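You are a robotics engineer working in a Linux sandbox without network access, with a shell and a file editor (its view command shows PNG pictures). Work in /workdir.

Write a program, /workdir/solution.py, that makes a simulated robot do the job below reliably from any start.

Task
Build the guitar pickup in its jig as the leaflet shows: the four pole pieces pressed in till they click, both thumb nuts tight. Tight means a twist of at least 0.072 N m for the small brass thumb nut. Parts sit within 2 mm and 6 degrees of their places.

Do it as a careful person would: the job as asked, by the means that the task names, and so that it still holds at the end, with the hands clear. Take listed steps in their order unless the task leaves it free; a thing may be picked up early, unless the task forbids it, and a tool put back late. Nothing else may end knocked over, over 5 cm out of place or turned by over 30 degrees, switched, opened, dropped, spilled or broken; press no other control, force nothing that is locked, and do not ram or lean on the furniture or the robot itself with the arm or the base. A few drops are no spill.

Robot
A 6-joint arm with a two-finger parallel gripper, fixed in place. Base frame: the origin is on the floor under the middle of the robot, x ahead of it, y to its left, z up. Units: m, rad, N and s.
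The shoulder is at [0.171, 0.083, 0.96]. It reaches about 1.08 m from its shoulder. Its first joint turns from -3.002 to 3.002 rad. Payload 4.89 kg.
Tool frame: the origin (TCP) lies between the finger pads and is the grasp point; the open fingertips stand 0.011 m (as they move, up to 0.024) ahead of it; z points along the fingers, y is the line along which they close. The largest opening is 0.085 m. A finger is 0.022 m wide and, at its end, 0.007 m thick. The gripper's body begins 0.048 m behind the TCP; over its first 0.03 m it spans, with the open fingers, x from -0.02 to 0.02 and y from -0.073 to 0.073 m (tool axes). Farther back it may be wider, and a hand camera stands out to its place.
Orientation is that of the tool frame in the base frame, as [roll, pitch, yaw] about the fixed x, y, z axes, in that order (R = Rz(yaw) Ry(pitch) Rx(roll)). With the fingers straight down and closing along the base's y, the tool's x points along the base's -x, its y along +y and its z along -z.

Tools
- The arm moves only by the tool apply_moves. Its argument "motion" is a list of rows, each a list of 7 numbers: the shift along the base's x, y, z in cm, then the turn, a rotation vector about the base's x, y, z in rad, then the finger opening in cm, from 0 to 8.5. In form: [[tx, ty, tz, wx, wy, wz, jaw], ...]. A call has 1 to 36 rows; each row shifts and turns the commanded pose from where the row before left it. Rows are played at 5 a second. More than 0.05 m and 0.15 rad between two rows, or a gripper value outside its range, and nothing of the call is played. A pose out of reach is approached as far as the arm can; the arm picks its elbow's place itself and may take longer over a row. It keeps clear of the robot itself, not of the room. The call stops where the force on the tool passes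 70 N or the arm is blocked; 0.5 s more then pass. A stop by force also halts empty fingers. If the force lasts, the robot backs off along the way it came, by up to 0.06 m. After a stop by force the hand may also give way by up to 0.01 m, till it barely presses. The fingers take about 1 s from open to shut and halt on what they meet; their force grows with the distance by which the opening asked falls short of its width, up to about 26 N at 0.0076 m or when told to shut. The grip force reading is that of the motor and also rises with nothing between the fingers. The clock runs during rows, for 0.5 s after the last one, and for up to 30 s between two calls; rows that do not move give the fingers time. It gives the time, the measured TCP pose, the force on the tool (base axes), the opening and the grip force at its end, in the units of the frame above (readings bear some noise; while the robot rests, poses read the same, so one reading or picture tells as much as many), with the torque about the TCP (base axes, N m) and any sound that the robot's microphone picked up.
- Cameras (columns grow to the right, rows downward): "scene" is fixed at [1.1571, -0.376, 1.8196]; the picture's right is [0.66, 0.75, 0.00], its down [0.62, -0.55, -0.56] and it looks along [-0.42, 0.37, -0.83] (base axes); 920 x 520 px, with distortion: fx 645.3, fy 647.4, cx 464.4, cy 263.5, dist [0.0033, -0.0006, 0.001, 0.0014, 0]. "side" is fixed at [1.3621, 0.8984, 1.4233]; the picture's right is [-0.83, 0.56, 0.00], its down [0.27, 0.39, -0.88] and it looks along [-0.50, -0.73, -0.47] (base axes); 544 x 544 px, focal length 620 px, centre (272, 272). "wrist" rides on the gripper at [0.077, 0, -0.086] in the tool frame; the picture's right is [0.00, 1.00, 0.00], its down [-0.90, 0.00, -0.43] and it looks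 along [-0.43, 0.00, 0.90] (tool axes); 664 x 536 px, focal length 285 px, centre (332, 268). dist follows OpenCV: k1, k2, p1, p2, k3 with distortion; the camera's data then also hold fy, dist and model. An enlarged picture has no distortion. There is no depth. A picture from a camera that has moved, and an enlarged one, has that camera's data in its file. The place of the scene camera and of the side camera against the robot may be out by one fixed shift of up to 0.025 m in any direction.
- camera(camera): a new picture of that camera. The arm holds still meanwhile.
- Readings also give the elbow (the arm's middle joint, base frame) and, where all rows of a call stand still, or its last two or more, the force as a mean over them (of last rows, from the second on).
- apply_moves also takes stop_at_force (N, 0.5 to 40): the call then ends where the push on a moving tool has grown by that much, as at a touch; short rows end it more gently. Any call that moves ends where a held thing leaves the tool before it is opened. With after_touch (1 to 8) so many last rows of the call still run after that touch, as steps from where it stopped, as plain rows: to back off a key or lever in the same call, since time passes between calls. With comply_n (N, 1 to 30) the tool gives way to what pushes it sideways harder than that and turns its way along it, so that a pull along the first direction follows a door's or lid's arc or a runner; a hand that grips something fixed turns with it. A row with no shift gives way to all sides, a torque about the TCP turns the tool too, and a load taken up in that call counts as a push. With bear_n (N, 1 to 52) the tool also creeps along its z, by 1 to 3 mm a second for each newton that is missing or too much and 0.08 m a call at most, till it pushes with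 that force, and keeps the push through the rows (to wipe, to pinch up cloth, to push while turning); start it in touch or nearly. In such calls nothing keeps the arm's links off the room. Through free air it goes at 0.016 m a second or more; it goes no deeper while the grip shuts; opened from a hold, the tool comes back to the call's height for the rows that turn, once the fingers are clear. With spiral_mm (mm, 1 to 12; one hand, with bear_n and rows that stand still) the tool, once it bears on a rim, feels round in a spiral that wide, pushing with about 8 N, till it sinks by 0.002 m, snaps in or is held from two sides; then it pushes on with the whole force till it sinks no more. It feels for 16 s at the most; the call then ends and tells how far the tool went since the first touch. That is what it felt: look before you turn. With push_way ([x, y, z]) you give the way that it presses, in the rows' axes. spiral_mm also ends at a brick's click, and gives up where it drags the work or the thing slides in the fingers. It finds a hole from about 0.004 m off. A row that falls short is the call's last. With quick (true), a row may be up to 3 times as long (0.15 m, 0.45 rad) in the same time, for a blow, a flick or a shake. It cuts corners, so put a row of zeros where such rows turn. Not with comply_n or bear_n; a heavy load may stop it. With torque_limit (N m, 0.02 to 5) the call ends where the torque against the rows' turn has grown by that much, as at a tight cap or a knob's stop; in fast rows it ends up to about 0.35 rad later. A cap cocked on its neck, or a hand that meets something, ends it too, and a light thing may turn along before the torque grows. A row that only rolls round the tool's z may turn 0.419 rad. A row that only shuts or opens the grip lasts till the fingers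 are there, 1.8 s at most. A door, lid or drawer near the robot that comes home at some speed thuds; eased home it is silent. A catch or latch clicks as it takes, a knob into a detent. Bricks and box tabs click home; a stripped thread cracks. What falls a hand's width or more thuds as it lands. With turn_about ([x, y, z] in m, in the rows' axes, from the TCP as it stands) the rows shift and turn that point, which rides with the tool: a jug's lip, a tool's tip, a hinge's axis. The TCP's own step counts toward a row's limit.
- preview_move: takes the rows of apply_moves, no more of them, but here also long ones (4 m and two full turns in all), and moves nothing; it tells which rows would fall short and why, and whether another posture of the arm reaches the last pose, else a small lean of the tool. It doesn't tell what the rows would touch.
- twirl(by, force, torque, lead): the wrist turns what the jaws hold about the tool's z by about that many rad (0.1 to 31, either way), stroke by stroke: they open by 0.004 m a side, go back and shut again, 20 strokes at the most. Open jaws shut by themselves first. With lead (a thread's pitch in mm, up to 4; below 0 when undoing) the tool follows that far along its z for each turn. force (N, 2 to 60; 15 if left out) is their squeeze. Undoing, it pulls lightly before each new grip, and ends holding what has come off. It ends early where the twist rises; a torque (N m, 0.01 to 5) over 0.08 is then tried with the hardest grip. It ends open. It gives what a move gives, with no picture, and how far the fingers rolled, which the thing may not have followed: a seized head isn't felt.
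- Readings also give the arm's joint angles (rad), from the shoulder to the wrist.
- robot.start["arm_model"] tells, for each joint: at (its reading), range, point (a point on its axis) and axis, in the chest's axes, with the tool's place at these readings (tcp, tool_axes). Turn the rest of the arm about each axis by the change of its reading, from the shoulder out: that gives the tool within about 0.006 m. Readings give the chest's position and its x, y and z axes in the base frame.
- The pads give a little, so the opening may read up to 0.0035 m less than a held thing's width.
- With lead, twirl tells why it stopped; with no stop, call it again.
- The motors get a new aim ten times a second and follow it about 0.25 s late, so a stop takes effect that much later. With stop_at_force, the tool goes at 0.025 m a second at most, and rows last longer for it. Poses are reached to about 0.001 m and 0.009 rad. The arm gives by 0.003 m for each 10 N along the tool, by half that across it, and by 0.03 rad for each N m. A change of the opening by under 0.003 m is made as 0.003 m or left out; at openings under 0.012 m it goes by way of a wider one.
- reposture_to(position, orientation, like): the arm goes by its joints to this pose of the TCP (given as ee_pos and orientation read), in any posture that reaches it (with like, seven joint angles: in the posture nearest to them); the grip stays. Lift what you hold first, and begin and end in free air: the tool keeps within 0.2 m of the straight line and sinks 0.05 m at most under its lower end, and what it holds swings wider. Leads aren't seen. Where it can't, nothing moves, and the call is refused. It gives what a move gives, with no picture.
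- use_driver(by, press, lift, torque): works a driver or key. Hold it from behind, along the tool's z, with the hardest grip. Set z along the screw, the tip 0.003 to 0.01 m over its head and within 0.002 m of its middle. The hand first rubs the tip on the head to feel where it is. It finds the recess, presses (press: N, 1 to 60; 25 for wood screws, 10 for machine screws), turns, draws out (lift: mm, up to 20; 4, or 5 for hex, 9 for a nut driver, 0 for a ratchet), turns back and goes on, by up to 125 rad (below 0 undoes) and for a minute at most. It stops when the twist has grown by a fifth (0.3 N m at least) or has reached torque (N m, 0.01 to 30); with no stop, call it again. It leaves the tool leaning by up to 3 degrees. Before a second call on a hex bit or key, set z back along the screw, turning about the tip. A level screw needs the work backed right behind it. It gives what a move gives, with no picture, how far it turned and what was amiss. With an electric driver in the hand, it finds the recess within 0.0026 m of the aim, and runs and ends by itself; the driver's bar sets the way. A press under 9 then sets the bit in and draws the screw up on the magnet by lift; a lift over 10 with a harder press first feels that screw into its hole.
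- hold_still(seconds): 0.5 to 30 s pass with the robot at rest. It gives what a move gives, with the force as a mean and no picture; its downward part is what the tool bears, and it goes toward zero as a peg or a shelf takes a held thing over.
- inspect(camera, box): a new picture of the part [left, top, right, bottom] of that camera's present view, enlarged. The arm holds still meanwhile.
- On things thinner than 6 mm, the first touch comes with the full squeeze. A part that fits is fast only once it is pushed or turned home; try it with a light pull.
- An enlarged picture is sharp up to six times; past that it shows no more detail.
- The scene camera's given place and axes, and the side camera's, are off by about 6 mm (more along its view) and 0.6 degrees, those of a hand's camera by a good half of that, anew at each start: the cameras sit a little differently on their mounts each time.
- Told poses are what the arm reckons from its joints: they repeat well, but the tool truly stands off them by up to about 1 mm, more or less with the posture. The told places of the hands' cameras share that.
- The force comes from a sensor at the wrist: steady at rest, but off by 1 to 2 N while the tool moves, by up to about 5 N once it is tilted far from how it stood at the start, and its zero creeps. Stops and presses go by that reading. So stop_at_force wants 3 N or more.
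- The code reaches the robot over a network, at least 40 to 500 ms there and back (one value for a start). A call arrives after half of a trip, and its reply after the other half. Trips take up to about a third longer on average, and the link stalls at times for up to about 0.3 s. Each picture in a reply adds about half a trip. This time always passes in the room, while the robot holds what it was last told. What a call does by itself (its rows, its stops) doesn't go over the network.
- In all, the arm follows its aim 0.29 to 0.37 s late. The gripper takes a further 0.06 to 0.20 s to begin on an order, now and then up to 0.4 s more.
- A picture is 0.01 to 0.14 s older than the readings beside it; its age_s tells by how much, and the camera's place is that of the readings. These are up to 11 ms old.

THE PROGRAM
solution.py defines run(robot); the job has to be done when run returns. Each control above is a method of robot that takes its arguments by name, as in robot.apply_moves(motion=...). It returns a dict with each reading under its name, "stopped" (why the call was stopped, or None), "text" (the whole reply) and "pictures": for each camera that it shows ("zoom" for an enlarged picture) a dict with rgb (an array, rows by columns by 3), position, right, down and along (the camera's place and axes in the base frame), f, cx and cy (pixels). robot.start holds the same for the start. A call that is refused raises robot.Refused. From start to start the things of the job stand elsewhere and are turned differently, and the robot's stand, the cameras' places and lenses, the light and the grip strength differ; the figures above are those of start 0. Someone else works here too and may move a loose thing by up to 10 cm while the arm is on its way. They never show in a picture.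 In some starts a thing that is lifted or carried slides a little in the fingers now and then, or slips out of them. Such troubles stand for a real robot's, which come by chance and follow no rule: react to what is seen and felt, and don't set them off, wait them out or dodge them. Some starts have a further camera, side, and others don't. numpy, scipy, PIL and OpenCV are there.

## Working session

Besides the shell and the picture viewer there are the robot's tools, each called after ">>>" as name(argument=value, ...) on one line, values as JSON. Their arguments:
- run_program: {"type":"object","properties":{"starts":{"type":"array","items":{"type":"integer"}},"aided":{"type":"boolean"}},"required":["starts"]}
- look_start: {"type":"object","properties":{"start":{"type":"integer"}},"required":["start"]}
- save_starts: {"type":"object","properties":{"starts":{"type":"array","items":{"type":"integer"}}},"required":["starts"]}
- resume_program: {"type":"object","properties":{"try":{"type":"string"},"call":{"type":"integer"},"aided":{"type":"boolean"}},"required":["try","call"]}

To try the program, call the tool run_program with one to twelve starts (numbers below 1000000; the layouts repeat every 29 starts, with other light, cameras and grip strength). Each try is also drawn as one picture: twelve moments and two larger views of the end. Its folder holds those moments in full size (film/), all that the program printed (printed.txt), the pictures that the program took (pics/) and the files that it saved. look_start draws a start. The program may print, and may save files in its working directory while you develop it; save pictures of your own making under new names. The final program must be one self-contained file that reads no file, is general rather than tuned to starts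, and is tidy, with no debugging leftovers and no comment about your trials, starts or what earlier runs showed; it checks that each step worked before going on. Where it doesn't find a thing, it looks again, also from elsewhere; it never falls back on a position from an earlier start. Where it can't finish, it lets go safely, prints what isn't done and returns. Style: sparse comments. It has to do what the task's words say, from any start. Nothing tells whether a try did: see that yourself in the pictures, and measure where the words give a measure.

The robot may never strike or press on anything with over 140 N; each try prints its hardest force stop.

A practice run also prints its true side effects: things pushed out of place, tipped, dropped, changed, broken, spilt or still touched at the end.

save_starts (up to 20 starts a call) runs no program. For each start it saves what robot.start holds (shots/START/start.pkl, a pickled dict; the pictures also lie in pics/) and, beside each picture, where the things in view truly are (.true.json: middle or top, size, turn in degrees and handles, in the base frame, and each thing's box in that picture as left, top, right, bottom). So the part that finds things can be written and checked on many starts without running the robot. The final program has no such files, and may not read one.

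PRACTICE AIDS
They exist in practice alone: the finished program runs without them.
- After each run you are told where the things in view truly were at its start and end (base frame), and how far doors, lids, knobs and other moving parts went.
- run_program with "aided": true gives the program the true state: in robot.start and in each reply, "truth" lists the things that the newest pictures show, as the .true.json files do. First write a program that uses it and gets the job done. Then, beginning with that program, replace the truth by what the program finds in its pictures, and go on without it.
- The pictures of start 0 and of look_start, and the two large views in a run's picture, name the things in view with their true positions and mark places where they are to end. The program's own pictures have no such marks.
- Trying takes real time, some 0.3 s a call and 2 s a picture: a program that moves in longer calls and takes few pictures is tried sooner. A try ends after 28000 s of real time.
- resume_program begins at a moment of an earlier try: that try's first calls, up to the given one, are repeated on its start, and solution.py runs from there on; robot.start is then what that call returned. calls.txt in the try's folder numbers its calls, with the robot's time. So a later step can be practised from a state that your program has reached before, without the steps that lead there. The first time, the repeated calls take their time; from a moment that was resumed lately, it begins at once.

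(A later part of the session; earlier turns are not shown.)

```bash
cd /workdir && cat src/k_job.py hooks.py x_slip.py tr.sh tmp/st.sh
```

```text
# ---------------------------------------------------------------- the job

STEPS = ([('base', 0)] + [('pole', x) for x in POLE_X] + [(kind, 0) for kind in ('coil', 'fibre', 'cover', 'ring')]
         + [('nut', x) for x in STUD_X])
NUDGES = ((0, 0), (0, 0), (.6, 0), (-.6, 0), (0, .6), (0, -.6), (1.2, 0), (-1.2, 0), (0, 1.2), (0, -1.2))
TIGHT, PITCH = .12, .7


def sits(part, seat, height=1.5):
    """Whether a part lies in its place, or no more than that height over it."""
    miss = part.middle - carry(seat, part.shape.middle)
    askew = 0 if part.kind in ROUND else wrap(yaw_of(part.pose) - yaw_of(seat), math.pi)
    return (norm(miss[:2]) < (3.5 if part.kind == 'nut' else 2) and -2 < miss[2] < height and abs(askew) < .1
            and tilt_of(part.pose) < (.2 if part.kind in ROUND else .06))


class Job(Handler):
    def stack_views(self, x=0., width=170):
        return self.close_views(carry(self.jig.pose, (x, 0, 20)), width, yaw_of(self.jig.pose), 46)

    def follow_base(self, views):
        """The base plate has some play in the jig; it is measured by itself or by what hides it."""
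        top = ([part for part in self.stack if part.kind in ('base', 'cover', 'ring')] or [self.jig])[-1]
        starts = [top.pose @ pose((0, y, 0), (0, 0, turn)) for y in (0, -1.5, 1.5) for turn in (0, -.03, .03)]
        match = best(fit(top.shape, T, views, FINE + FINE[3:], LEVEL / 4, self.scene.solids(top)) for T in starts)
        if match.score > .25:
            top.pose = match.pose
        if self.stack:
            self.stack[0].pose = pose((*top.pose[:2, 3], self.stack[0].pose[2, 3]), (0, 0, yaw_of(top.pose)))

    def stud_seat(self, x):
        seat = self.seat_of('nut', x)
        match = fit(SHAPES['stud'], seat, self.stack_views(x, 70), FINE[1:], UPRIGHT / 3)
        return match.pose if match.score > .3 and norm(match.pose[:3, 3] - seat[:3, 3]) < 1.5 else seat

    def next_part(self, kind, seat):
        """The loose part of a kind that lies nearest to the seat, once the lost parts have been looked for."""
        scene = self.scene
        for _ in range(6):
            if self.lost and scene.missing((lost := self.lost.pop()).kind):
                self.search_again(lost.kind, lost.middle)
        for shift in SHIFTS + SHIFTS[:1]:
            parts = [thing for thing in scene.all(kind) if thing.loose]
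            if parts:
                return min(parts, key=lambda part: norm(part.middle - seat[:3, 3]))
            self.search_again(kind, shift=shift)
        raise GiveUp(f'the {NAMES[kind]} was not found')

    def clear_seat(self, part, seat):
        """Puts aside the loose things that lie where the part or the fingers have to go."""
        for thing in [thing for thing in self.scene.things if thing.loose and thing is not part]:
            if (abs(carry(inv(seat), thing.cloud)[:, :2]) < part.shape.hi[:2] + (3, 14)).all(1).any():
                self.take(thing)
                self.set_down()

    def placing(self, seat):
        part = self.part
        return self.can_place(part.kind, self.hold, self.held, seat, self.scene.obstacles(seat[:3, 3], part))

    def fetch(self, part, seat):
        """Takes a part so that it can go into its place, laying it down and turning it over as often as that takes."""
        for _ in range(5):
            self.take(part, seat)
            if self.placing(seat) is not None:
                return
            self.set_down()
        raise Trouble(f'no grip serves to fit the {NAMES[part.kind]}')

    def lower_onto(self, seat):
        """Lowers the held part into its place, feeling about where it stands on the rim."""
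        arm, part = self.arm, self.part
        guide = SEATS[part.kind]
        self.travel(shifted(self.placing(seat), UP * (guide.rim + 8)))
        for nudge in NUDGES:
            self.check_held()
            goal = self.placing(seat)
            if goal is None:
                raise Trouble(f'the {NAMES[part.kind]} sits badly in the fingers')
            goal = shifted(goal, seat[:3, :2] @ nudge)
            hover = shifted(goal, UP * (guide.rim + 2.5))
            arm.settle(hover, carry(self.held, [(x, 0, 0) for x in (part.shape.lo[0], part.shape.hi[0])]), .3)
            arm.feel(shifted(arm.aim, -UP * (guide.rim + 4)), 4 if part.kind in ROUND else 5)
            if arm.tool[2, 3] - goal[2, 3] < guide.slack:
                return
            arm.go(shifted(arm.aim, UP * (hover[2, 3] + 3 - arm.aim[2, 3])), step=6)
        raise Trouble(f'the {NAMES[part.kind]} did not go in')

    def press_home(self, seat):
        """Presses a pole piece till it clicks: in the grip, then with the shut fingertips."""
        arm = self.arm
        for force in (15, 20):
            if not arm.heard('snap'):
                arm.feel(shifted(arm.aim, -12 * UP), force, 1.5)
        self.let_go()
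        if not arm.heard('snap'):
            top = hand_pose(carry(seat, (0, 0, SHAPES['pole'].hi[2] + tip_reach(0))), wrap(yaw_of(seat), math.pi))
            self.travel(arm.within_reach(shifted(top, 10 * UP)), 0)
            arm.set_jaw(0)
            arm.feel(shifted(top, -25 * UP), 40, 1.5)
            arm.go(shifted(top, 12 * UP), step=6)
        if not arm.heard('snap'):
            raise Trouble('the pole piece did not click')

    def screw_down(self, part, seat):
        """Turns a nut until it is tight, centring the hand on the stud now and then."""
        arm, hold = self.arm, HOLDS['nut'][0]
        lowest_grip = hand_pose(carry(seat @ hold.frame, (0, 0, tip_reach(hold.width) - hold.depth)), 1.2)
        height = part.pose[2, 3] - seat[2, 3]
        self.travel(shifted(lowest_grip, 20 * UP), hold.width + 10)
        arm.set_jaw(hold.width + 10)
        for _ in range(8):
            arm.settle(shifted(lowest_grip, UP * np.clip(height - 1.5, 0, 3)), [(0, 0, 20)], .4)
            stop = arm.twirl(12, TIGHT, PITCH)
            height -= 12 * PITCH / 2 / math.pi
            if 'torque asked' in stop or 'on nothing' in stop:
                break
        arm.go(shifted(arm.aim, 20 * UP), step=6)
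        if 'torque asked' not in stop:
            self.forget(part)
            raise Trouble('the thumb nut did not come tight')

    def confirm(self, part, seat, x):
        """Looks whether a part sits in its place; returns the views."""
        views = self.stack_views(x, 100 if part.kind == 'nut' else 170)
        starts = (seat, part.pose, shifted(part.pose, seat[:3, 3] - part.pose[:3, 3]))
        match = best(fit(part.shape, T, views, COARSE + FINE, FREE / 4, self.scene.solids(part)) for T in starts)
        part.pose = tidied(part.kind, match.pose)
        if match.score < .3 or not sits(part, seat):
            self.forget(part)
            raise Trouble(f'the {NAMES[part.kind]} is not in its place')
        return views

    def install(self, kind, x, again):
        seat, views = self.seat_of(kind, x), None
        if kind == 'pole' and not again and not self.scene.missing(kind):
            self.before = self.watch()
        part = self.next_part(kind, seat)
        if kind == 'pole':
            there = self.arm.heard('snap')
        else:
            there = again and sits(part, seat, height=SEATS[kind].slack if kind == 'nut' else 1.5)
        if not there:
            self.clear_seat(part, seat)
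            if kind == 'base' or again:
                self.follow_base(self.stack_views(0, 200))
            seat = self.stud_seat(x) if kind == 'nut' else self.seat_of(kind, x)
            self.fetch(part, seat)
            self.lower_onto(seat)
            if kind == 'pole':
                self.press_home(seat)
            else:
                self.let_go()
        if kind == 'nut':
            self.screw_down(part, seat)
        if kind == 'nut' or kind != 'pole' and not there:
            views = self.confirm(part, seat, x)
        miss = part.middle - carry(seat, part.shape.middle)
        part.pose, part.loose = shifted(seat, (*miss[:2] * (kind != 'pole'), 0)), False
        self.stack.append(part)
        if kind != 'nut':
            self.follow_base(views or self.stack_views())

    def recover(self):
        """Gets the hand empty and clear."""
        arm = self.arm
        if self.part:
            self.part.pose = arm.tool @ self.held
        if self.holds_part():
            arm.go(arm.within_reach(shifted(arm.aim, 14 * UP)), step=4)
            self.check_held()
            return self.set_down()
        if self.part:
            self.forget(self.part)
            self.part = None
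        with contextlib.suppress(Trouble):
            arm.go(arm.within_reach(arm.aim @ pose((0, 0, -25))), step=6)

    def persist(self, kind, x):
        """Does a step, beginning it anew after each trouble."""
        done, self.arm.sounds, self.failures = len(self.stack), [], []
        for attempt in range(10):
            try:
                if attempt:
                    self.recover()
                if attempt in (3, 6):
                    self.check_stock(self.tiles())
                    self.find_missing(SHIFTS[attempt // 3])
                if len(self.stack) == done:
                    self.install(kind, x, attempt > 0)
                return
            except Trouble as trouble:
                print('Trying again:', trouble)
        raise GiveUp(f'the {NAMES[kind]} could not be fitted')

    def withdraw(self):
        try:
            if self.part:
                self.recover()
        except (Trouble, GiveUp):
            self.part = None
            self.arm.set_jaw(self.arm.gap + 8)
        if self.jig:
            self.travel(hand_pose((*self.jig.pose[:2, 3] - (130, 60), self.scene.bench + 200)), Arm.OPEN)


def run(robot):
    job = Job(robot)
    try:
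        job.survey()
        for kind, x in STEPS:
            job.persist(kind, x)
        print('The pickup is built.')
    except (Trouble, GiveUp, robot.Refused) as reason:
        print(f'Stopped: {reason}. Not fitted:', ', '.join(NAMES[kind] for kind, _ in STEPS[len(job.stack):]))
    try:
        job.withdraw()
    except (Trouble, robot.Refused) as reason:
        print('The arm could not withdraw:', reason)


# ==== development hooks
import pickle, time, traceback
np.set_printoptions(precision=2, suppress=True, linewidth=200)
_L = dict(views=[], events=[], job=None, depth=0, f=None, calls=0)
def _say(*a):
    j = _L['job']; t = j.arm.reply['t'] if j else 0
    _L['f'].write('%6.1f v%-3d %s%s\n' % (t, len(_L['views']), ' ' * _L['depth'], ' '.join(str(x) for x in a))); _L['f'].flush()
def _p(T):
    return '(%.1f %.1f %.1f y%.2f t%.2f)' % (*T[:3, 3], yaw_of(T), tilt_of(T))
def _fmt(x):
    if isinstance(x, Thing): return x.kind + _p(x.pose)
    if isinstance(x, Grip): return 'Grip(c%.1f %s yaw%.2f lean%.2f shut%.1f wide%.1f spare%.1f bench%d)' % (x.cost, x.tool[:3, 3], yaw_and_lean(x.tool)[0], norm(yaw_and_lean(x.tool)[1]), x.shut, x.wide, x.spare, x.grounded)
    if isinstance(x, np.ndarray) and x.shape == (4, 4): return _p(x)
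    if isinstance(x, float): return '%.2f' % x
    if isinstance(x, (list, np.ndarray)): return '[%d]' % len(x)
    return str(x)
def _trace(cls, name, after=None):
    f = getattr(cls, name)
    def g(self, *a, **k):
        if not after: _say('>', name, *map(_fmt, a))
        _L['depth'] += 1
        try: r = f(self, *a, **k)
        finally: _L['depth'] -= 1
        if after: _say(name, after(self, r, *a))
        return r
    setattr(cls, name, g)
_look = Arm.look
def _look2(self, point, width):
    v = _look(self, point, width); v.n = len(_L['views'])
    _L['views'].append(dict(rgb=cv2.imencode('.jpg', v.rgb, [cv2.IMWRITE_JPEG_QUALITY, 97, cv2.IMWRITE_JPEG_SAMPLING_FACTOR, cv2.IMWRITE_JPEG_SAMPLING_FACTOR_444])[1], f=v.f, cx=v.centre[0] + .5, cy=v.centre[1] + .5, tool=v.tool, gap=v.gap, mount=self.mount,
                            things=[(t.kind, t.pose, t.loose) for t in _L['job'].scene.things], bench=_L['job'].scene.bench, truth=_L.get('truth'), held=_L['job'].part and (_L['job'].part.kind, _L['job'].held)))
    return v
Arm.look = _look2
_read = Arm.read
def _read2(self, reply):
    _read(self, reply); _L['calls'] += 1
    x = [l for l in reply.get('text', '').splitlines() if l.startswith('heard') or 'out of reach' in l]
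    s = reply.get('stopped')
    if x or s and 'as much as was asked' not in s: _say('!!', x, s, 'gap %.1f' % self.gap, self.tool[:3, 3])
Arm.read = _read2
_fit = fit
def fit(shape, T, views, *a, **k):
    m = _fit(shape, T, views, *a, **k)
    import sys
    who = sys._getframe(1).f_code.co_name
    if who == '<genexpr>': who = sys._getframe(3).f_code.co_name
    if who in ('pick', 'check_held', 'confirm', 'stud_seat', 'locate'):
        kind = [n for n, s in SHAPES.items() if s is shape][0]
        _L['events'].append((who, kind, [v.n for v in views], T, m.pose, m.score))
        _say('  fit', who, kind, _p(m.pose), 'd', difference(m.pose, T) * (1, 1, 1, 100, 100, 100), 's', m.scores)
    return m
_match_near = match_near
def match_near(kind, guess, views, *a):
    m = _match_near(kind, guess, views, *a)
    import sys
    who = sys._getframe(1).f_code.co_name
    if who in ('locate', 'leads', '<listcomp>'):
        _L['events'].append((who, kind, [v.n for v in views], guess, m.pose, m.score))
        _say('  near', kind, _p(m.pose), 's%.2f c%.2f' % (m.score, m.colour))
    return m
_match_pole = match_pole
def match_pole(guesses, views, *a):
    m = _match_pole(guesses, views, *a)
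    _L['events'].append(('locate', 'pole', [v.n for v in views], guesses[0], m.pose, m.score))
    _say('  pole', _p(m.pose), 's%.2f' % m.score)
    return m
_seek = Scene.seek
def _seek2(self, kind, views, *a):
    t = time.process_time(); R0 = _seek(self, kind, views, *a); R = sorted(R0, key=lambda m: -m.score - m.colour / 2)
    _L['events'].append(('seek', kind, [v.n for v in views], R[0].pose, R[0].pose, R[0].score))
    _say('  seek', kind, '%ds' % (time.process_time() - t), ' | '.join('%s s%.2f c%.2f' % (_p(m.pose), m.score, m.colour) for m in R[:3]))
    return R0
Scene.seek = _seek2
_stray = Scene.stray_poles
def _stray2(self, before, after, *a):
    t = time.process_time(); R = list(_stray(self, before, after, *a))
    _L['events'].append(('stray', 'pole', [v.n for v in after.views], [v.n for v in before.views], max(R, key=lambda r: r[0])[1][0], 0))
    _say('  stray %ds' % (time.process_time() - t), ' | '.join('%.2f %s' % (s, _p(P[0])) for s, P in sorted(R, key=lambda r: -r[0])[:4]))
    return R
Scene.stray_poles = _stray2
for _n in ('survey', 'search_again', 'take', 'pick', 'set_down', 'install', 'lower_onto', 'let_go', 'confirm', 'recover', 'screw_down', 'withdraw', 'take_stock', 'press_home'):
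    _trace(Job, _n)
_trace(Job, 'locate', lambda s, r, p, *a: '%d %s' % (r, _fmt(p)) + _truth(p))
_trace(Job, 'follow_base', lambda s, r, v: _fmt((s.stack or [s.jig])[0]))
_trace(Job, 'touch_bench', lambda s, r: (round(s.scene.bench, 2), difference(s.arm.mount, MOUNT) * (1, 1, 1, 1e3, 1e3, 1e3), len(s.scene.clutter)))
_KN = {'base': 'studded', 'coil': 'copper', 'fibre': 'fibre', 'cover': 'cream', 'ring': 'ring', 'pole': 'steel pole', 'nut': 'nut'}
def _truth(p):
    T = [t for t in _L.get('truth') or [] if _KN[p.kind] in t['name']]
    if not T: return ''
    t = min(T, key=lambda t: norm(np.array(t['centre']) * 1000 - p.middle))
    return ' TRUE %s t%d:%d' % (np.round(np.array(t['centre']) * 1000 - p.middle, 1), t['tilt'], math.degrees(tilt_of(p.pose)))
_trace(Job, 'check_held', lambda s, r: '%s %s gap %.1f' % (s.held[:3, 3], rotvec(inv(DOWN) @ s.held), s.arm.gap) + _truth(s.part))
_trace(Arm, 'feel', lambda s, r, T, *a: '%d short %.2f at %s F %s %s' % (r, s.tool[2, 3] - T[2, 3], s.tool[:3, 3], s.force, a))
_trace(Arm, 'settle', lambda s, r, T, P, w: (carry(s.tool, P) - carry(T, P))[:, :2].ravel())
_trace(Arm, 'twirl', lambda s, r, *a: (r, s.tool[:3, 3], [l for l in s.reply['text'].splitlines() if l.split(':')[0] in ('fingers rolled', 'strokes', 'moment')]))
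_init = Job.__init__
def _init2(self, robot):
    _init(self, robot); _L['job'] = self
Job.__init__ = _init2
_print = print
def print(*a):
    _say('####', *a); _print(round(_L['job'].arm.reply['t']), *a)
_run = run
class _Spy:
    def __init__(s, r): s.r = r; s.start = r.start; s.Refused = r.Refused
    def __getattr__(s, n):
        def f(**k):
            o = getattr(s.r, n)(**k)
            if n == 'inspect': _L['truth'] = o.get('truth')
            return o
        return f
def run(robot):
    robot = _Spy(robot)
    _L.update(views=[], events=[], job=None, depth=0, f=open('trace.txt', 'w'))
    t0 = time.process_time()
    try: _run(robot)
    except Exception:
        print(traceback.format_exc()[-900:])
    j = _L['job']
    _print('cpu', round(time.process_time() - t0), 'views', len(_L['views']), 'calls', _L['calls'])
    pickle.dump(dict(views=_L['views'], events=_L['events'], clutter=j.scene.clutter, things=[(t.kind, t.pose, t.loose) for t in j.scene.things]), open('log.pkl', 'wb'))


# ==== drop parts on purpose to exercise the recovery
_X = dict(rng=None, left=None, drops=0, busy=False)
P_DROP, P_TILT, MAX_DROPS = .55, .9, 4
KINDS = ('base', 'coil', 'fibre', 'cover', 'ring')
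_pick0 = Job.pick
def _pick1(self, part, grip):
    if _X['rng'] is None: _X['rng'] = np.random.default_rng(int(self.arm.robot.start['pictures']['wrist']['rgb'].sum()))
    _X['left'] = None
    _pick0(self, part, grip)
    r = _X['rng']
    if r.random() < P_DROP and _X['drops'] < MAX_DROPS and not part.fallen and (not KINDS or part.kind in KINDS):
        _X['left'] = int(r.integers(2, 24))
Job.pick = _pick1
_play0 = Arm.play
def _play1(self, rows, **options):
    j = _L['job']
    if _X['left'] is None or not j or not j.part or options or self.jaw > 0:
        return _play0(self, rows, **options)
    if len(rows) <= _X['left']:
        _X['left'] -= len(rows)
        return _play0(self, rows, **options)
    n, _X['left'], r = _X['left'], None, _X['rng']
    _X['drops'] += 1
    if n: _play0(self, rows[:n])
    self.resync(); tilt = r.random() < P_TILT
    if tilt:
        a = r.uniform(0, 6.28) if j.part.kind in ROUND else r.choice([0, math.pi]); t = r.uniform(.5, 1.05)
        T = self.within_reach(shifted(self.aim, 16 * UP) @ pose(turn=(t * math.cos(a), t * math.sin(a), 0)))
        if self.can_take(T, j.scene.bench) and not j.brushes(T, 30):
            _play0(self, self.rows(shifted(self.aim, 16 * UP)) + self.rows(T))
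    _say('#### DROP', j.part.kind, tilt, _p(self.tool @ j.held))
    self.jaw = min(self.gap + 14, 85); _play0(self, self.still(3))
    up = hand_pose(self.aim[:3, 3] + 10 * UP, yaw_and_lean(self.aim)[0])
    _play0(self, self.rows(self.within_reach(up)))
    self.jaw = 0.; _play0(self, self.still(1))
    _print(round(self.reply['t']), 'DROP', j.part.kind)
    raise Trouble('dropped')
Arm.play = _play1
_run1 = run
def run(robot):
    _X.update(rng=None, left=None, drops=0)
    _run1(robot)
#!/bin/bash
# tr.sh RUN FROM TO : compact trace between sim times
awk -v a=${2:-0} -v b=${3:-99999} '$1>=a && $1<=b' runs/*$1*/trace.txt | sed -e 's/  */ /g' -e 's/; the commanded pose is now the measured one//' | cut -c1-${4:-170}
#!/bin/bash
/workdir/tr.sh $1 ${2:-0} ${3:-99999} ${4:-200} | grep -v "> install\|> recover\|follow_base\|settle\|fit check_held\|> let_go\|> take\|> lower\|> press\|snap\|fit locate\| near "
```

>>> run_program(starts=[300,303,317,301,311,313,316,318,306,309,310,315], aided=true)

```text
start 300: the program ran to its end; ended at 1008 s after 452 calls; force stops 0; side effects: none; picture: runs/028_start300/film.png
truly, at the start (base frame, m): studded base plate middle [0.814, 0.008, 0.887], turned -75.0 degrees; copper coil middle [0.744, 0.019, 0.865], turned 75.0 degrees; red fibre plate middle [0.756, 0.005, 0.869], turned -105.0 degrees; cream pickup cover middle [0.827, 0.172, 0.871], turned 168.0 degrees; wooden mounting ring middle [0.684, -0.137, 0.872], turned -97.0 degrees; steel pole piece middle [0.7, 0.069, 0.877], turned -90.0 degrees; steel pole piece middle [0.7, 0.033, 0.877], turned -90.0 degrees; steel pole piece middle [0.7, -0.003, 0.877], turned -90.0 degrees; steel pole piece middle [0.7, -0.039, 0.877], turned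 -90.0 degrees; small brass thumb nut middle [0.658, 0.046, 0.867], turned -97.0 degrees; small brass thumb nut middle [0.75, -0.077, 0.867], turned 97.0 degrees
truly, at the end (base frame, m): studded base plate middle [0.81, 0.015, 0.883], turned -90.0 degrees; copper coil middle [0.811, 0.015, 0.878], turned 91.0 degrees; red fibre plate middle [0.811, 0.015, 0.885], turned -90.0 degrees; cream pickup cover middle [0.811, 0.015, 0.884], turned 90.0 degrees; wooden mounting ring middle [0.811, 0.016, 0.887], turned -89.0 degrees; steel pole piece middle [0.81, 0.022, 0.882], turned -15.0 degrees; steel pole piece middle [0.81, 0.007, 0.882], turned -15.0 degrees; steel pole piece middle [0.81, -0.008, 0.882], turned -15.0 degrees; steel pole piece middle [0.81, 0.037, 0.882], turned -15.0 degrees; small brass thumb nut middle [0.81, 0.065, 0.897], turned -48.0 degrees; small brass thumb nut middle [0.811, -0.035, 0.897], turned 155.0 degrees; cross-head screwdriver middle [1.0, -0.077, 0.872], turned 10.0 degrees; outer bass tuning key middle [0.913, -0.284, 0.896], turned to -0.0 degrees (shut 0.0, open 360.0); outer bass string post middle [0.941, -0.276, 0.923], turned to -0.0 degrees (shut 0.0, open 360.0); outer treble string post middle [0.966, -0.269, 0.923], turned to 0.0 degrees (shut 0.0, open 360.0); inner bass tuning key middle [0.927, -0.332, 0.896], turned to -0.0 degrees (shut 0.0, open 360.0)
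truly, parts that move: outer bass string post turns from 0 (shut) to 360 (open) degrees: -0 at the start, -0 to -0 on the way, -0 at the end; outer bass tuning key turns from 0 (shut) to 360 (open) degrees: -0 at the start, -0 to -0 on the way, -0 at the end; outer treble string post turns from 0 (shut) to 360 (open) degrees: 0 at the start, 0 to 0 on the way, 0 at the end; inner bass string post turns from 0 (shut) to 360 (open) degrees: -0 at the start, -0 to -0 on the way, -0 at the end; inner bass tuning key turns from 0 (shut) to 360 (open) degrees: -0 at the start, -0 to -0 on the way, -0 at the end; outer treble tuning key turns from 0 (shut) to 360 (open) degrees: 0 at the start, 0 to 0 on the way, 0 at the end
366 Trying again: the part slipped out of the fingers
1004 The pickup is built.
cpu 162 views 134 calls 319

start 303: the program ran to its end; ended at 1019 s after 451 calls; force stops 0; side effects: none; picture: runs/028_start303/film.png
truly, at the start (base frame, m): studded base plate middle [0.735, 0.276, 0.875], turned -49.0 degrees; copper coil middle [0.596, 0.173, 0.865], turned -81.0 degrees; red fibre plate middle [0.612, 0.185, 0.868], turned -76.0 degrees; cream pickup cover middle [0.706, 0.106, 0.871], turned 76.0 degrees; wooden mounting ring middle [0.653, -0.085, 0.87], turned -64.0 degrees; steel pole piece middle [0.65, 0.169, 0.877], turned -90.0 degrees; steel pole piece middle [0.65, 0.133, 0.877], turned -90.0 degrees; steel pole piece middle [0.65, 0.097, 0.877], turned -90.0 degrees; steel pole piece middle [0.65, 0.061, 0.877], turned -90.0 degrees; small brass thumb nut middle [0.809, -0.033, 0.867], turned 168.0 degrees; small brass thumb nut middle [0.594, 0.087, 0.867], turned 122.0 degrees; outer bass tuning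 key middle [0.864, -0.184, 0.896], turned to -0.0 degrees (shut 0.0, open 360.0); inner bass tuning key middle [0.877, -0.232, 0.896], turned to -0.0 degrees (shut 0.0, open 360.0); outer treble string post middle [0.916, -0.169, 0.923], turned to 0.0 degrees (shut 0.0, open 360.0)
truly, at the end (base frame, m): studded base plate middle [0.76, 0.114, 0.883], turned -90.0 degrees; copper coil middle [0.761, 0.114, 0.878], turned -90.0 degrees; red fibre plate middle [0.761, 0.114, 0.885], turned -90.0 degrees; cream pickup cover middle [0.761, 0.115, 0.884], turned 90.0 degrees; wooden mounting ring middle [0.76, 0.114, 0.887], turned 90.0 degrees; steel pole piece middle [0.76, 0.122, 0.882], turned -15.0 degrees; steel pole piece middle [0.76, 0.137, 0.882], turned -15.0 degrees; small brass thumb nut middle [0.761, 0.064, 0.897], turned -137.0 degrees; small brass thumb nut middle [0.76, 0.164, 0.897], turned -170.0 degrees; cross-head screwdriver middle [0.95, 0.023, 0.872], turned 10.0 degrees; outer bass tuning key middle [0.864, -0.184, 0.896], turned to -0.0 degrees (shut 0.0, open 360.0); inner bass tuning key middle [0.877, -0.232, 0.896], turned to -0.0 degrees (shut 0.0, open 360.0); outer treble tuning key middle [0.943, -0.161, 0.896], turned to 0.0 degrees (shut 0.0, open 360.0); tin face plate middle [0.93, 0.29, 0.86], turned -88.0 degrees
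truly, parts that move: outer bass tuning key turns from 0 (shut) to 360 (open) degrees: -0 at the start, -0 to -0 on the way, -0 at the end; inner bass tuning key turns from 0 (shut) to 360 (open) degrees: -0 at the start, -0 to -0 on the way, -0 at the end; outer treble string post turns from 0 (shut) to 360 (open) degrees: 0 at the start, 0 to 0 on the way, 0 at the end; outer treble tuning key turns from 0 (shut) to 360 (open) degrees: 0 at the start, 0 to 0 on the way, 0 at the end; inner treble tuning key turns from 0 (shut) to 360 (open) degrees: 0 at the start, 0 to 0 on the way, 0 at the end; outer bass string post turns from 0 (shut) to 360 (open) degrees: -0 at the start, -0 to -0 on the way, -0 at the end; inner bass string post turns from 0 (shut) to 360 (open) degrees: -0 at the start, -0 to -0 on the way, -0 at the end; inner treble string post turns from 0 (shut) to 360 (open) degrees: 0 at the start, 0 to 0 on the way, 0 at the end
1015 The pickup is built.
cpu 142 views 127 calls 325

start 317: the program ran to its end; ended at 1260 s after 557 calls; force stops 0; side effects: none; picture: runs/028_start317/film.png
truly, at the start (base frame, m): studded base plate middle [0.748, 0.256, 0.885], turned 53.0 degrees; copper coil middle [0.793, 0.189, 0.865], turned 67.0 degrees; red fibre plate middle [0.797, 0.163, 0.872], turned 103.0 degrees; cream pickup cover middle [0.881, 0.239, 0.871], turned 115.0 degrees; wooden mounting ring middle [0.747, -0.094, 0.869], turned -85.0 degrees; steel pole piece middle [0.75, 0.169, 0.877], turned -90.0 degrees; steel pole piece middle [0.75, 0.133, 0.877], turned -90.0 degrees; steel pole piece middle [0.75, 0.097, 0.877], turned -90.0 degrees; steel pole piece middle [0.75, 0.061, 0.877], turned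 -90.0 degrees; small brass thumb nut middle [0.904, -0.053, 0.867], turned -100.0 degrees; small brass thumb nut middle [0.676, -0.089, 0.867], turned 18.0 degrees; pickup leaflet middle [0.797, 0.542, 0.993], turned -86.0 degrees
truly, at the end (base frame, m): studded base plate middle [0.86, 0.115, 0.883], turned 90.0 degrees; copper coil middle [0.86, 0.115, 0.878], turned 91.0 degrees; red fibre plate middle [0.861, 0.115, 0.885], turned 90.0 degrees; cream pickup cover middle [0.86, 0.115, 0.884], turned 91.0 degrees; wooden mounting ring middle [0.861, 0.114, 0.887], turned -89.0 degrees; steel pole piece middle [0.86, 0.122, 0.882], turned -15.0 degrees; steel pole piece middle [0.86, 0.107, 0.882], turned -15.0 degrees; steel pole piece middle [0.86, 0.092, 0.882], turned -15.0 degrees; steel pole piece middle [0.86, 0.137, 0.882], turned -15.0 degrees; small brass thumb nut middle [0.861, 0.065, 0.897], turned -43.0 degrees; small brass thumb nut middle [0.86, 0.165, 0.897], turned 76.0 degrees; cross-head screwdriver middle [1.05, 0.023, 0.872], turned 10.0 degrees; outer bass tuning key middle [0.964, -0.184, 0.896], turned to 0.0 degrees (shut 0.0, open 360.0); outer bass string post middle [0.991, -0.176, 0.923], turned to 0.0 degrees (shut 0.0, open 360.0); outer treble string post middle [1.016, -0.169, 0.923], turned to -0.0 degrees (shut 0.0, open 360.0); outer treble tuning key middle [1.043, -0.161, 0.896], turned to -0.0 degrees (shut 0.0, open 360.0)
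truly, parts that move: outer bass tuning key turns from 0 (shut) to 360 (open) degrees: 0 at the start, 0 to 0 on the way, 0 at the end; outer bass string post turns from 0 (shut) to 360 (open) degrees: 0 at the start, 0 to 0 on the way, 0 at the end; outer treble string post turns from 0 (shut) to 360 (open) degrees: -0 at the start, -0 to -0 on the way, -0 at the end; inner bass tuning key turns from 0 (shut) to 360 (open) degrees: 0 at the start, 0 to 0 on the way, 0 at the end; inner bass string post turns from 0 (shut) to 360 (open) degrees: 0 at the start, 0 to 0 on the way, 0 at the end; outer treble tuning key turns from 0 (shut) to 360 (open) degrees: -0 at the start, -0 to -0 on the way, -0 at the end
640 Trying again: the part slipped out of the fingers
748 Trying again: the thumb nut is no longer where it was
1256 The pickup is built.
cpu 195 views 154 calls 404

start 301: the program ran to its end; ended at 941 s after 436 calls; force stops 0; side effects: none; picture: runs/028_start301/film.png
truly, at the start (base frame, m): studded base plate middle [0.751, 0.035, 0.887], turned -121.0 degrees; copper coil middle [0.616, 0.228, 0.865], turned 8.0 degrees; red fibre plate middle [0.774, -0.055, 0.873], turned 17.0 degrees; cream pickup cover middle [0.733, 0.166, 0.871], turned 25.0 degrees; wooden mounting ring middle [0.621, -0.166, 0.871], turned -94.0 degrees; steel pole piece middle [0.65, 0.069, 0.877], turned -90.0 degrees; steel pole piece middle [0.65, 0.033, 0.877], turned -90.0 degrees; steel pole piece middle [0.65, -0.003, 0.877], turned -90.0 degrees; steel pole piece middle [0.65, -0.039, 0.877], turned -90.0 degrees; small brass thumb nut middle [0.805, -0.166, 0.867], turned -37.0 degrees; small brass thumb nut middle [0.592, -0.061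, 0.867], turned -155.0 degrees
truly, at the end (base frame, m): studded base plate middle [0.76, 0.014, 0.883], turned -90.0 degrees; copper coil middle [0.76, 0.015, 0.878], turned 91.0 degrees; red fibre plate middle [0.76, 0.014, 0.885], turned 91.0 degrees; cream pickup cover middle [0.761, 0.014, 0.884], turned 91.0 degrees; wooden mounting ring middle [0.761, 0.015, 0.887], turned -89.0 degrees; steel pole piece middle [0.76, 0.022, 0.882], turned -15.0 degrees; steel pole piece middle [0.76, 0.037, 0.882], turned -15.0 degrees; small brass thumb nut middle [0.761, -0.036, 0.897], turned 25.0 degrees; small brass thumb nut middle [0.76, 0.064, 0.897], turned -95.0 degrees; cross-head screwdriver middle [0.95, -0.077, 0.872], turned 10.0 degrees; outer bass tuning key middle [0.863, -0.284, 0.896], turned to 0.0 degrees (shut 0.0, open 360.0); outer bass string post middle [0.891, -0.276, 0.923], turned to 0.0 degrees (shut 0.0, open 360.0); outer treble string post middle [0.916, -0.269, 0.923], turned to -0.0 degrees (shut 0.0, open 360.0); inner bass tuning key middle [0.877, -0.332, 0.896], turned to 0.0 degrees (shut 0.0, open 360.0); outer treble tuning key middle [0.943, -0.261, 0.896], turned to -0.0 degrees (shut 0.0, open 360.0); inner bass string post middle [0.905, -0.324, 0.923], turned to 0.0 degrees (shut 0.0, open 360.0)
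truly, parts that move: outer bass string post turns from 0 (shut) to 360 (open) degrees: 0 at the start, 0 to 0 on the way, 0 at the end; outer bass tuning key turns from 0 (shut) to 360 (open) degrees: 0 at the start, 0 to 0 on the way, 0 at the end; outer treble string post turns from 0 (shut) to 360 (open) degrees: -0 at the start, -0 to -0 on the way, -0 at the end; inner bass string post turns from 0 (shut) to 360 (open) degrees: 0 at the start, 0 to 0 on the way, 0 at the end; inner bass tuning key turns from 0 (shut) to 360 (open) degrees: 0 at the start, 0 to 0 on the way, 0 at the end; outer treble tuning key turns from 0 (shut) to 360 (open) degrees: -0 at the start, -0 to -0 on the way, -0 at the end
937 The pickup is built.
cpu 145 views 124 calls 313

start 311: the simulator could not run this start; take another

start 313: the program ran to its end; ended at 1052 s after 454 calls; force stops 0; side effects: none; picture: runs/028_start313/film.png
truly, at the start (base frame, m): studded base plate middle [0.93, 0.009, 0.887], turned -143.0 degrees; copper coil middle [0.846, 0.147, 0.865], turned -63.0 degrees; red fibre plate middle [0.876, -0.11, 0.866], turned 93.0 degrees; cream pickup cover middle [0.966, 0.129, 0.871], turned 157.0 degrees; wooden mounting ring middle [0.762, -0.215, 0.87], turned -89.0 degrees; steel pole piece middle [0.8, 0.019, 0.877], turned -90.0 degrees; steel pole piece middle [0.8, -0.017, 0.877], turned -90.0 degrees; steel pole piece middle [0.8, -0.053, 0.877], turned -90.0 degrees; steel pole piece middle [0.8, -0.089, 0.877], turned -90.0 degrees; small brass thumb nut middle [0.955, -0.155, 0.867], turned 139.0 degrees; small brass thumb nut middle [0.954, -0.116, 0.867], turned 169.0 degrees
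truly, at the end (base frame, m): studded base plate middle [0.91, -0.035, 0.883], turned -89.0 degrees; copper coil middle [0.91, -0.035, 0.878], turned -89.0 degrees; red fibre plate middle [0.91, -0.034, 0.885], turned 91.0 degrees; cream pickup cover middle [0.909, -0.035, 0.884], turned 90.0 degrees; wooden mounting ring middle [0.909, -0.035, 0.887], turned -90.0 degrees; steel pole piece middle [0.91, -0.027, 0.882], turned -89.0 degrees; steel pole piece middle [0.91, -0.042, 0.882], turned -60.0 degrees; steel pole piece middle [0.91, -0.057, 0.882], turned -15.0 degrees; steel pole piece middle [0.91, -0.012, 0.882], turned -14.0 degrees; small brass thumb nut middle [0.909, 0.015, 0.897], turned -159.0 degrees; small brass thumb nut middle [0.911, -0.085, 0.897], turned -110.0 degrees; cross-head screwdriver middle [1.1, -0.127, 0.872], turned 10.0 degrees; outer bass tuning key middle [1.013, -0.334, 0.896], turned to 0.0 degrees (shut 0.0, open 360.0); inner bass tuning key middle [1.027, -0.382, 0.896], turned to 0.0 degrees (shut 0.0, open 360.0); outer treble tuning key middle [1.093, -0.312, 0.896], turned to -0.0 degrees (shut 0.0, open 360.0); tin face plate middle [1.08, 0.14, 0.86], turned -88.0 degrees
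truly, parts that move: outer bass tuning key turns from 0 (shut) to 360 (open) degrees: 0 at the start, 0 to 0 on the way, 0 at the end; outer bass string post turns from 0 (shut) to 360 (open) degrees: 0 at the start, 0 to 0 on the way, 0 at the end; outer treble tuning key turns from 0 (shut) to 360 (open) degrees: -0 at the start, -0 to -0 on the way, -0 at the end; inner bass tuning key turns from 0 (shut) to 360 (open) degrees: 0 at the start, 0 to 0 on the way, 0 at the end; inner treble tuning key turns from 0 (shut) to 360 (open) degrees: -0 at the start, -0 to -0 on the way, -0 at the end
1047 The pickup is built.
cpu 144 views 124 calls 331

start 316: the program ran to its end; ended at 1008 s after 439 calls; force stops 0; side effects: none; picture: runs/028_start316/film.png
truly, at the start (base frame, m): studded base plate middle [0.913, 0.065, 0.879], turned 104.0 degrees; copper coil middle [0.787, 0.244, 0.865], turned -117.0 degrees; red fibre plate middle [0.842, 0.161, 0.874], turned 178.0 degrees; cream pickup cover middle [0.915, 0.253, 0.871], turned -148.0 degrees; wooden mounting ring middle [0.734, -0.065, 0.872], turned -92.0 degrees; steel pole piece middle [0.75, 0.169, 0.877], turned -90.0 degrees; steel pole piece middle [0.75, 0.133, 0.877], turned -90.0 degrees; steel pole piece middle [0.75, 0.097, 0.877], turned -90.0 degrees; steel pole piece middle [0.75, 0.061, 0.877], turned -90.0 degrees; small brass thumb nut middle [0.797, 0.032, 0.867], turned -25.0 degrees; small brass thumb nut middle [0.693, 0.119, 0.867], turned 7.0 degrees
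truly, at the end (base frame, m): studded base plate middle [0.86, 0.115, 0.883], turned 90.0 degrees; copper coil middle [0.86, 0.116, 0.878], turned -89.0 degrees; red fibre plate middle [0.86, 0.116, 0.885], turned -89.0 degrees; cream pickup cover middle [0.86, 0.115, 0.884], turned -90.0 degrees; wooden mounting ring middle [0.86, 0.115, 0.887], turned -90.0 degrees; steel pole piece middle [0.86, 0.123, 0.882], turned -15.0 degrees; steel pole piece middle [0.86, 0.138, 0.882], turned -15.0 degrees; small brass thumb nut middle [0.861, 0.065, 0.897], turned 25.0 degrees; small brass thumb nut middle [0.86, 0.165, 0.897], turned 56.0 degrees; cross-head screwdriver middle [1.05, 0.023, 0.872], turned 10.0 degrees; outer bass tuning key middle [0.964, -0.184, 0.896], turned to 0.0 degrees (shut 0.0, open 360.0); outer bass string post middle [0.991, -0.176, 0.923], turned to 0.0 degrees (shut 0.0, open 360.0); outer treble string post middle [1.016, -0.169, 0.923], turned to -0.0 degrees (shut 0.0, open 360.0); inner bass tuning key middle [0.977, -0.232, 0.896], turned to 0.0 degrees (shut 0.0, open 360.0); outer treble tuning key middle [1.043, -0.161, 0.896], turned to -0.0 degrees (shut 0.0, open 360.0); inner bass string post middle [1.005, -0.224, 0.923], turned to 0.0 degrees (shut 0.0, open 360.0)
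truly, parts that move: outer bass tuning key turns from 0 (shut) to 360 (open) degrees: 0 at the start, 0 to 0 on the way, 0 at the end; outer bass string post turns from 0 (shut) to 360 (open) degrees: 0 at the start, 0 to 0 on the way, 0 at the end; inner bass tuning key turns from 0 (shut) to 360 (open) degrees: 0 at the start, 0 to 0 on the way, 0 at the end; inner bass string post turns from 0 (shut) to 360 (open) degrees: 0 at the start, 0 to 0 on the way, 0 at the end; outer treble string post turns from 0 (shut) to 360 (open) degrees: -0 at the start, -0 to -0 on the way, -0 at the end; outer treble tuning key turns from 0 (shut) to 360 (open) degrees: -0 at the start, -0 to -0 on the way, -0 at the end
1004 The pickup is built.
cpu 113 views 124 calls 316

start 318: the program ran to its end; ended at 1040 s after 445 calls; force stops 0; side effects: none; picture: runs/028_start318/film.png
truly, at the start (base frame, m): studded base plate middle [0.853, 0.11, 0.884], turned 144.0 degrees; copper coil middle [0.764, 0.183, 0.865], turned -176.0 degrees; red fibre plate middle [0.766, -0.079, 0.871], turned -52.0 degrees; cream pickup cover middle [0.873, 0.209, 0.871], turned 18.0 degrees; wooden mounting ring middle [0.668, -0.111, 0.868], turned -93.0 degrees; steel pole piece middle [0.7, 0.119, 0.877], turned -90.0 degrees; steel pole piece middle [0.7, 0.083, 0.877], turned -90.0 degrees; steel pole piece middle [0.7, 0.047, 0.877], turned -90.0 degrees; steel pole piece middle [0.7, 0.011, 0.877], turned -90.0 degrees; small brass thumb nut middle [0.763, 0.139, 0.867], turned -132.0 degrees; small brass thumb nut middle [0.756, 0.044, 0.867], turned 96.0 degrees; pickup leaflet middle [0.753, 0.502, 0.993], turned -83.0 degrees
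truly, at the end (base frame, m): studded base plate middle [0.81, 0.065, 0.883], turned -90.0 degrees; copper coil middle [0.811, 0.065, 0.878], turned -90.0 degrees; red fibre plate middle [0.811, 0.066, 0.885], turned 90.0 degrees; cream pickup cover middle [0.811, 0.066, 0.884], turned 90.0 degrees; wooden mounting ring middle [0.811, 0.066, 0.887], turned -90.0 degrees; steel pole piece middle [0.81, 0.073, 0.882], turned -15.0 degrees; steel pole piece middle [0.81, 0.058, 0.882], turned -15.0 degrees; steel pole piece middle [0.81, 0.043, 0.882], turned -15.0 degrees; steel pole piece middle [0.81, 0.088, 0.882], turned -15.0 degrees; small brass thumb nut middle [0.81, 0.115, 0.897], turned -67.0 degrees; small brass thumb nut middle [0.811, 0.015, 0.897], turned 147.0 degrees; cross-head screwdriver middle [1.0, -0.027, 0.872], turned 10.0 degrees; outer treble tuning key middle [0.993, -0.211, 0.896], turned to -0.0 degrees (shut 0.0, open 360.0); tin face plate middle [0.98, 0.24, 0.86], turned -88.0 degrees
truly, parts that move: outer bass tuning key turns from 0 (shut) to 360 (open) degrees: 0 at the start, 0 to 0 on the way, 0 at the end; inner bass tuning key turns from 0 (shut) to 360 (open) degrees: 0 at the start, 0 to 0 on the way, 0 at the end; outer bass string post turns from 0 (shut) to 360 (open) degrees: 0 at the start, 0 to 0 on the way, 0 at the end; inner bass string post turns from 0 (shut) to 360 (open) degrees: 0 at the start, 0 to 0 on the way, 0 at the end; outer treble string post turns from 0 (shut) to 360 (open) degrees: -0 at the start, -0 to -0 on the way, -0 at the end; inner treble string post turns from 0 (shut) to 360 (open) degrees: -0 at the start, -0 to -0 on the way, -0 at the end; outer treble tuning key turns from 0 (shut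) to 360 (open) degrees: -0 at the start, -0 to -0 on the way, -0 at the end
1036 The pickup is built.
cpu 140 views 124 calls 322

start 306: the simulator could not run this start; take another

start 309: the program ran to its end; ended at 1205 s after 535 calls; force stops 0; side effects: none; picture: runs/028_start309/film.png
truly, at the start (base frame, m): studded base plate middle [0.822, 0.162, 0.886], turned 106.0 degrees; copper coil middle [0.834, 0.133, 0.865], turned -96.0 degrees; red fibre plate middle [0.947, 0.015, 0.867], turned 121.0 degrees; cream pickup cover middle [0.939, 0.129, 0.871], turned -48.0 degrees; wooden mounting ring middle [0.799, -0.195, 0.868], turned -87.0 degrees; steel pole piece middle [0.8, 0.069, 0.877], turned -90.0 degrees; steel pole piece middle [0.8, 0.033, 0.877], turned -90.0 degrees; steel pole piece middle [0.8, -0.003, 0.877], turned -90.0 degrees; steel pole piece middle [0.8, -0.039, 0.877], turned -90.0 degrees; small brass thumb nut middle [0.913, -0.279, 0.867], turned -32.0 degrees; small brass thumb nut middle [0.843, 0.072, 0.867], turned -56.0 degrees
truly, at the end (base frame, m): studded base plate middle [0.91, 0.015, 0.883], turned 90.0 degrees; copper coil middle [0.911, 0.014, 0.878], turned -90.0 degrees; red fibre plate middle [0.911, 0.016, 0.885], turned -90.0 degrees; cream pickup cover middle [0.911, 0.016, 0.884], turned 90.0 degrees; wooden mounting ring middle [0.911, 0.015, 0.887], turned -90.0 degrees; steel pole piece middle [0.91, 0.023, 0.882], turned -15.0 degrees; steel pole piece middle [0.91, 0.008, 0.882], turned -15.0 degrees; steel pole piece middle [0.91, -0.007, 0.882], turned -15.0 degrees; steel pole piece middle [0.91, 0.038, 0.882], turned -15.0 degrees; small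 brass thumb nut middle [0.91, 0.065, 0.897], turned 86.0 degrees; small brass thumb nut middle [0.911, -0.035, 0.897], turned 4.0 degrees; cross-head screwdriver middle [1.1, -0.077, 0.872], turned 10.0 degrees; outer bass tuning key middle [1.013, -0.284, 0.896], turned to -0.0 degrees (shut 0.0, open 360.0); outer bass string post middle [1.041, -0.276, 0.923], turned to -0.0 degrees (shut 0.0, open 360.0); inner bass tuning key middle [1.027, -0.332, 0.896], turned to -0.0 degrees (shut 0.0, open 360.0); outer treble tuning key middle [1.093, -0.262, 0.896], turned to 0.0 degrees (shut 0.0, open 360.0)
truly, parts that move: outer bass tuning key turns from 0 (shut) to 360 (open) degrees: -0 at the start, -0 to -0 on the way, -0 at the end; outer bass string post turns from 0 (shut) to 360 (open) degrees: -0 at the start, -0 to -0 on the way, -0 at the end; inner bass tuning key turns from 0 (shut) to 360 (open) degrees: -0 at the start, -0 to -0 on the way, -0 at the end; inner bass string post turns from 0 (shut) to 360 (open) degrees: -0 at the start, -0 to -0 on the way, -0 at the end; outer treble tuning key turns from 0 (shut) to 360 (open) degrees: 0 at the start, 0 to 0 on the way, 0 at the end; inner treble tuning key turns from 0 (shut) to 360 (open) degrees: 0 at the start, 0 to 0 on the way, 0 at the end
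633 Trying again: the mounting ring sits badly in the fingers
935 Trying again: the thumb nut has moved
1201 The pickup is built.
cpu 216 views 161 calls 375

start 310: the program ran to its end; ended at 1089 s after 483 calls; force stops 0; side effects: none; picture: runs/028_start310/film.png
truly, at the start (base frame, m): studded base plate middle [0.847, 0.072, 0.88], turned -124.0 degrees; copper coil middle [0.873, 0.046, 0.865], turned 85.0 degrees; red fibre plate middle [0.876, -0.083, 0.868], turned -32.0 degrees; cream pickup cover middle [0.965, -0.008, 0.871], turned -80.0 degrees; wooden mounting ring middle [0.799, -0.252, 0.868], turned -96.0 degrees; steel pole piece middle [0.8, -0.031, 0.877], turned -90.0 degrees; steel pole piece middle [0.8, -0.067, 0.877], turned -90.0 degrees; steel pole piece middle [0.8, -0.103, 0.877], turned -90.0 degrees; steel pole piece middle [0.8, -0.139, 0.877], turned -90.0 degrees; small brass thumb nut middle [0.757, -0.079, 0.867], turned 26.0 degrees; small brass thumb nut middle [0.958, -0.151, 0.867], turned 116.0 degrees
truly, at the end (base frame, m): studded base plate middle [0.91, -0.085, 0.883], turned -89.0 degrees; copper coil middle [0.909, -0.085, 0.878], turned 91.0 degrees; red fibre plate middle [0.909, -0.085, 0.885], turned -89.0 degrees; cream pickup cover middle [0.91, -0.085, 0.884], turned -89.0 degrees; wooden mounting ring middle [0.909, -0.085, 0.887], turned -89.0 degrees; steel pole piece middle [0.91, -0.078, 0.882], turned -15.0 degrees; steel pole piece middle [0.91, -0.093, 0.882], turned -14.0 degrees; steel pole piece middle [0.91, -0.108, 0.882], turned -15.0 degrees; steel pole piece middle [0.91, -0.063, 0.882], turned -15.0 degrees; small brass thumb nut middle [0.909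, -0.035, 0.897], turned 77.0 degrees; small brass thumb nut middle [0.91, -0.135, 0.897], turned 169.0 degrees; cross-head screwdriver middle [1.1, -0.177, 0.872], turned 10.0 degrees; outer bass tuning key middle [1.013, -0.384, 0.896], turned to 0.0 degrees (shut 0.0, open 360.0); outer bass string post middle [1.041, -0.376, 0.923], turned to 0.0 degrees (shut 0.0, open 360.0); outer treble string post middle [1.066, -0.369, 0.923], turned to -0.0 degrees (shut 0.0, open 360.0); inner bass tuning key middle [1.027, -0.432, 0.896], turned to 0.0 degrees (shut 0.0, open 360.0)
truly, parts that move: outer bass string post turns from 0 (shut) to 360 (open) degrees: 0 at the start, 0 to 0 on the way, 0 at the end; outer bass tuning key turns from 0 (shut) to 360 (open) degrees: 0 at the start, 0 to 0 on the way, 0 at the end; outer treble string post turns from 0 (shut) to 360 (open) degrees: -0 at the start, -0 to -0 on the way, -0 at the end; inner bass tuning key turns from 0 (shut) to 360 (open) degrees: 0 at the start, 0 to 0 on the way, 0 at the end; outer treble tuning key turns from 0 (shut) to 360 (open) degrees: -0 at the start, -0 to -0 on the way, -0 at the end
1085 The pickup is built.
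cpu 137 views 128 calls 356

start 315: the program ran to its end; ended at 1080 s after 442 calls; force stops 0; side effects: none; picture: runs/028_start315/film.png
truly, at the start (base frame, m): studded base plate middle [0.648, 0.11, 0.885], turned 127.0 degrees; copper coil middle [0.718, 0.095, 0.865], turned -91.0 degrees; red fibre plate middle [0.748, -0.002, 0.873], turned -125.0 degrees; cream pickup cover middle [0.82, 0.105, 0.871], turned 103.0 degrees; wooden mounting ring middle [0.612, -0.187, 0.87], turned -85.0 degrees; steel pole piece middle [0.65, 0.019, 0.877], turned -90.0 degrees; steel pole piece middle [0.65, -0.017, 0.877], turned -90.0 degrees; steel pole piece middle [0.65, -0.053, 0.877], turned -90.0 degrees; steel pole piece middle [0.65, -0.089, 0.877], turned -90.0 degrees; small brass thumb nut middle [0.683, -0.138, 0.867], turned 161.0 degrees; small brass thumb nut middle [0.757, 0.095, 0.867], turned 29.0 degrees; pickup leaflet middle [0.678, 0.392, 0.993], turned -90.0 degrees
truly, at the end (base frame, m): studded base plate middle [0.76, -0.036, 0.883], turned 90.0 degrees; copper coil middle [0.76, -0.035, 0.878], turned -90.0 degrees; red fibre plate middle [0.76, -0.035, 0.885], turned -90.0 degrees; cream pickup cover middle [0.76, -0.035, 0.884], turned 90.0 degrees; wooden mounting ring middle [0.76, -0.035, 0.887], turned -90.0 degrees; steel pole piece middle [0.76, -0.028, 0.882], turned -15.0 degrees; steel pole piece middle [0.76, -0.043, 0.882], turned -15.0 degrees; steel pole piece middle [0.76, -0.058, 0.882], turned -15.0 degrees; steel pole piece middle [0.76, -0.013, 0.882], turned -15.0 degrees; small brass thumb nut middle [0.761, -0.086, 0.897], turned -142.0 degrees; small brass thumb nut middle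 [0.76, 0.014, 0.897], turned 74.0 degrees; cross-head screwdriver middle [0.95, -0.127, 0.872], turned 10.0 degrees; outer bass tuning key middle [0.863, -0.334, 0.896], turned to -0.0 degrees (shut 0.0, open 360.0); outer treble string post middle [0.916, -0.319, 0.923], turned to 0.0 degrees (shut 0.0, open 360.0); inner bass tuning key middle [0.877, -0.382, 0.896], turned to -0.0 degrees (shut 0.0, open 360.0); outer treble tuning key middle [0.943, -0.311, 0.896], turned to 0.0 degrees (shut 0.0, open 360.0)
truly, parts that move: outer bass tuning key turns from 0 (shut) to 360 (open) degrees: -0 at the start, -0 to -0 on the way, -0 at the end; outer treble string post turns from 0 (shut) to 360 (open) degrees: 0 at the start, 0 to 0 on the way, 0 at the end; inner bass tuning key turns from 0 (shut) to 360 (open) degrees: -0 at the start, -0 to -0 on the way, -0 at the end; outer treble tuning key turns from 0 (shut) to 360 (open) degrees: 0 at the start, 0 to 0 on the way, 0 at the end; outer bass string post turns from 0 (shut) to 360 (open) degrees: -0 at the start, -0 to -0 on the way, -0 at the end; inner bass string post turns from 0 (shut) to 360 (open) degrees: -0 at the start, -0 to -0 on the way, -0 at the end
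1075 The pickup is built.
cpu 158 views 124 calls 319
```

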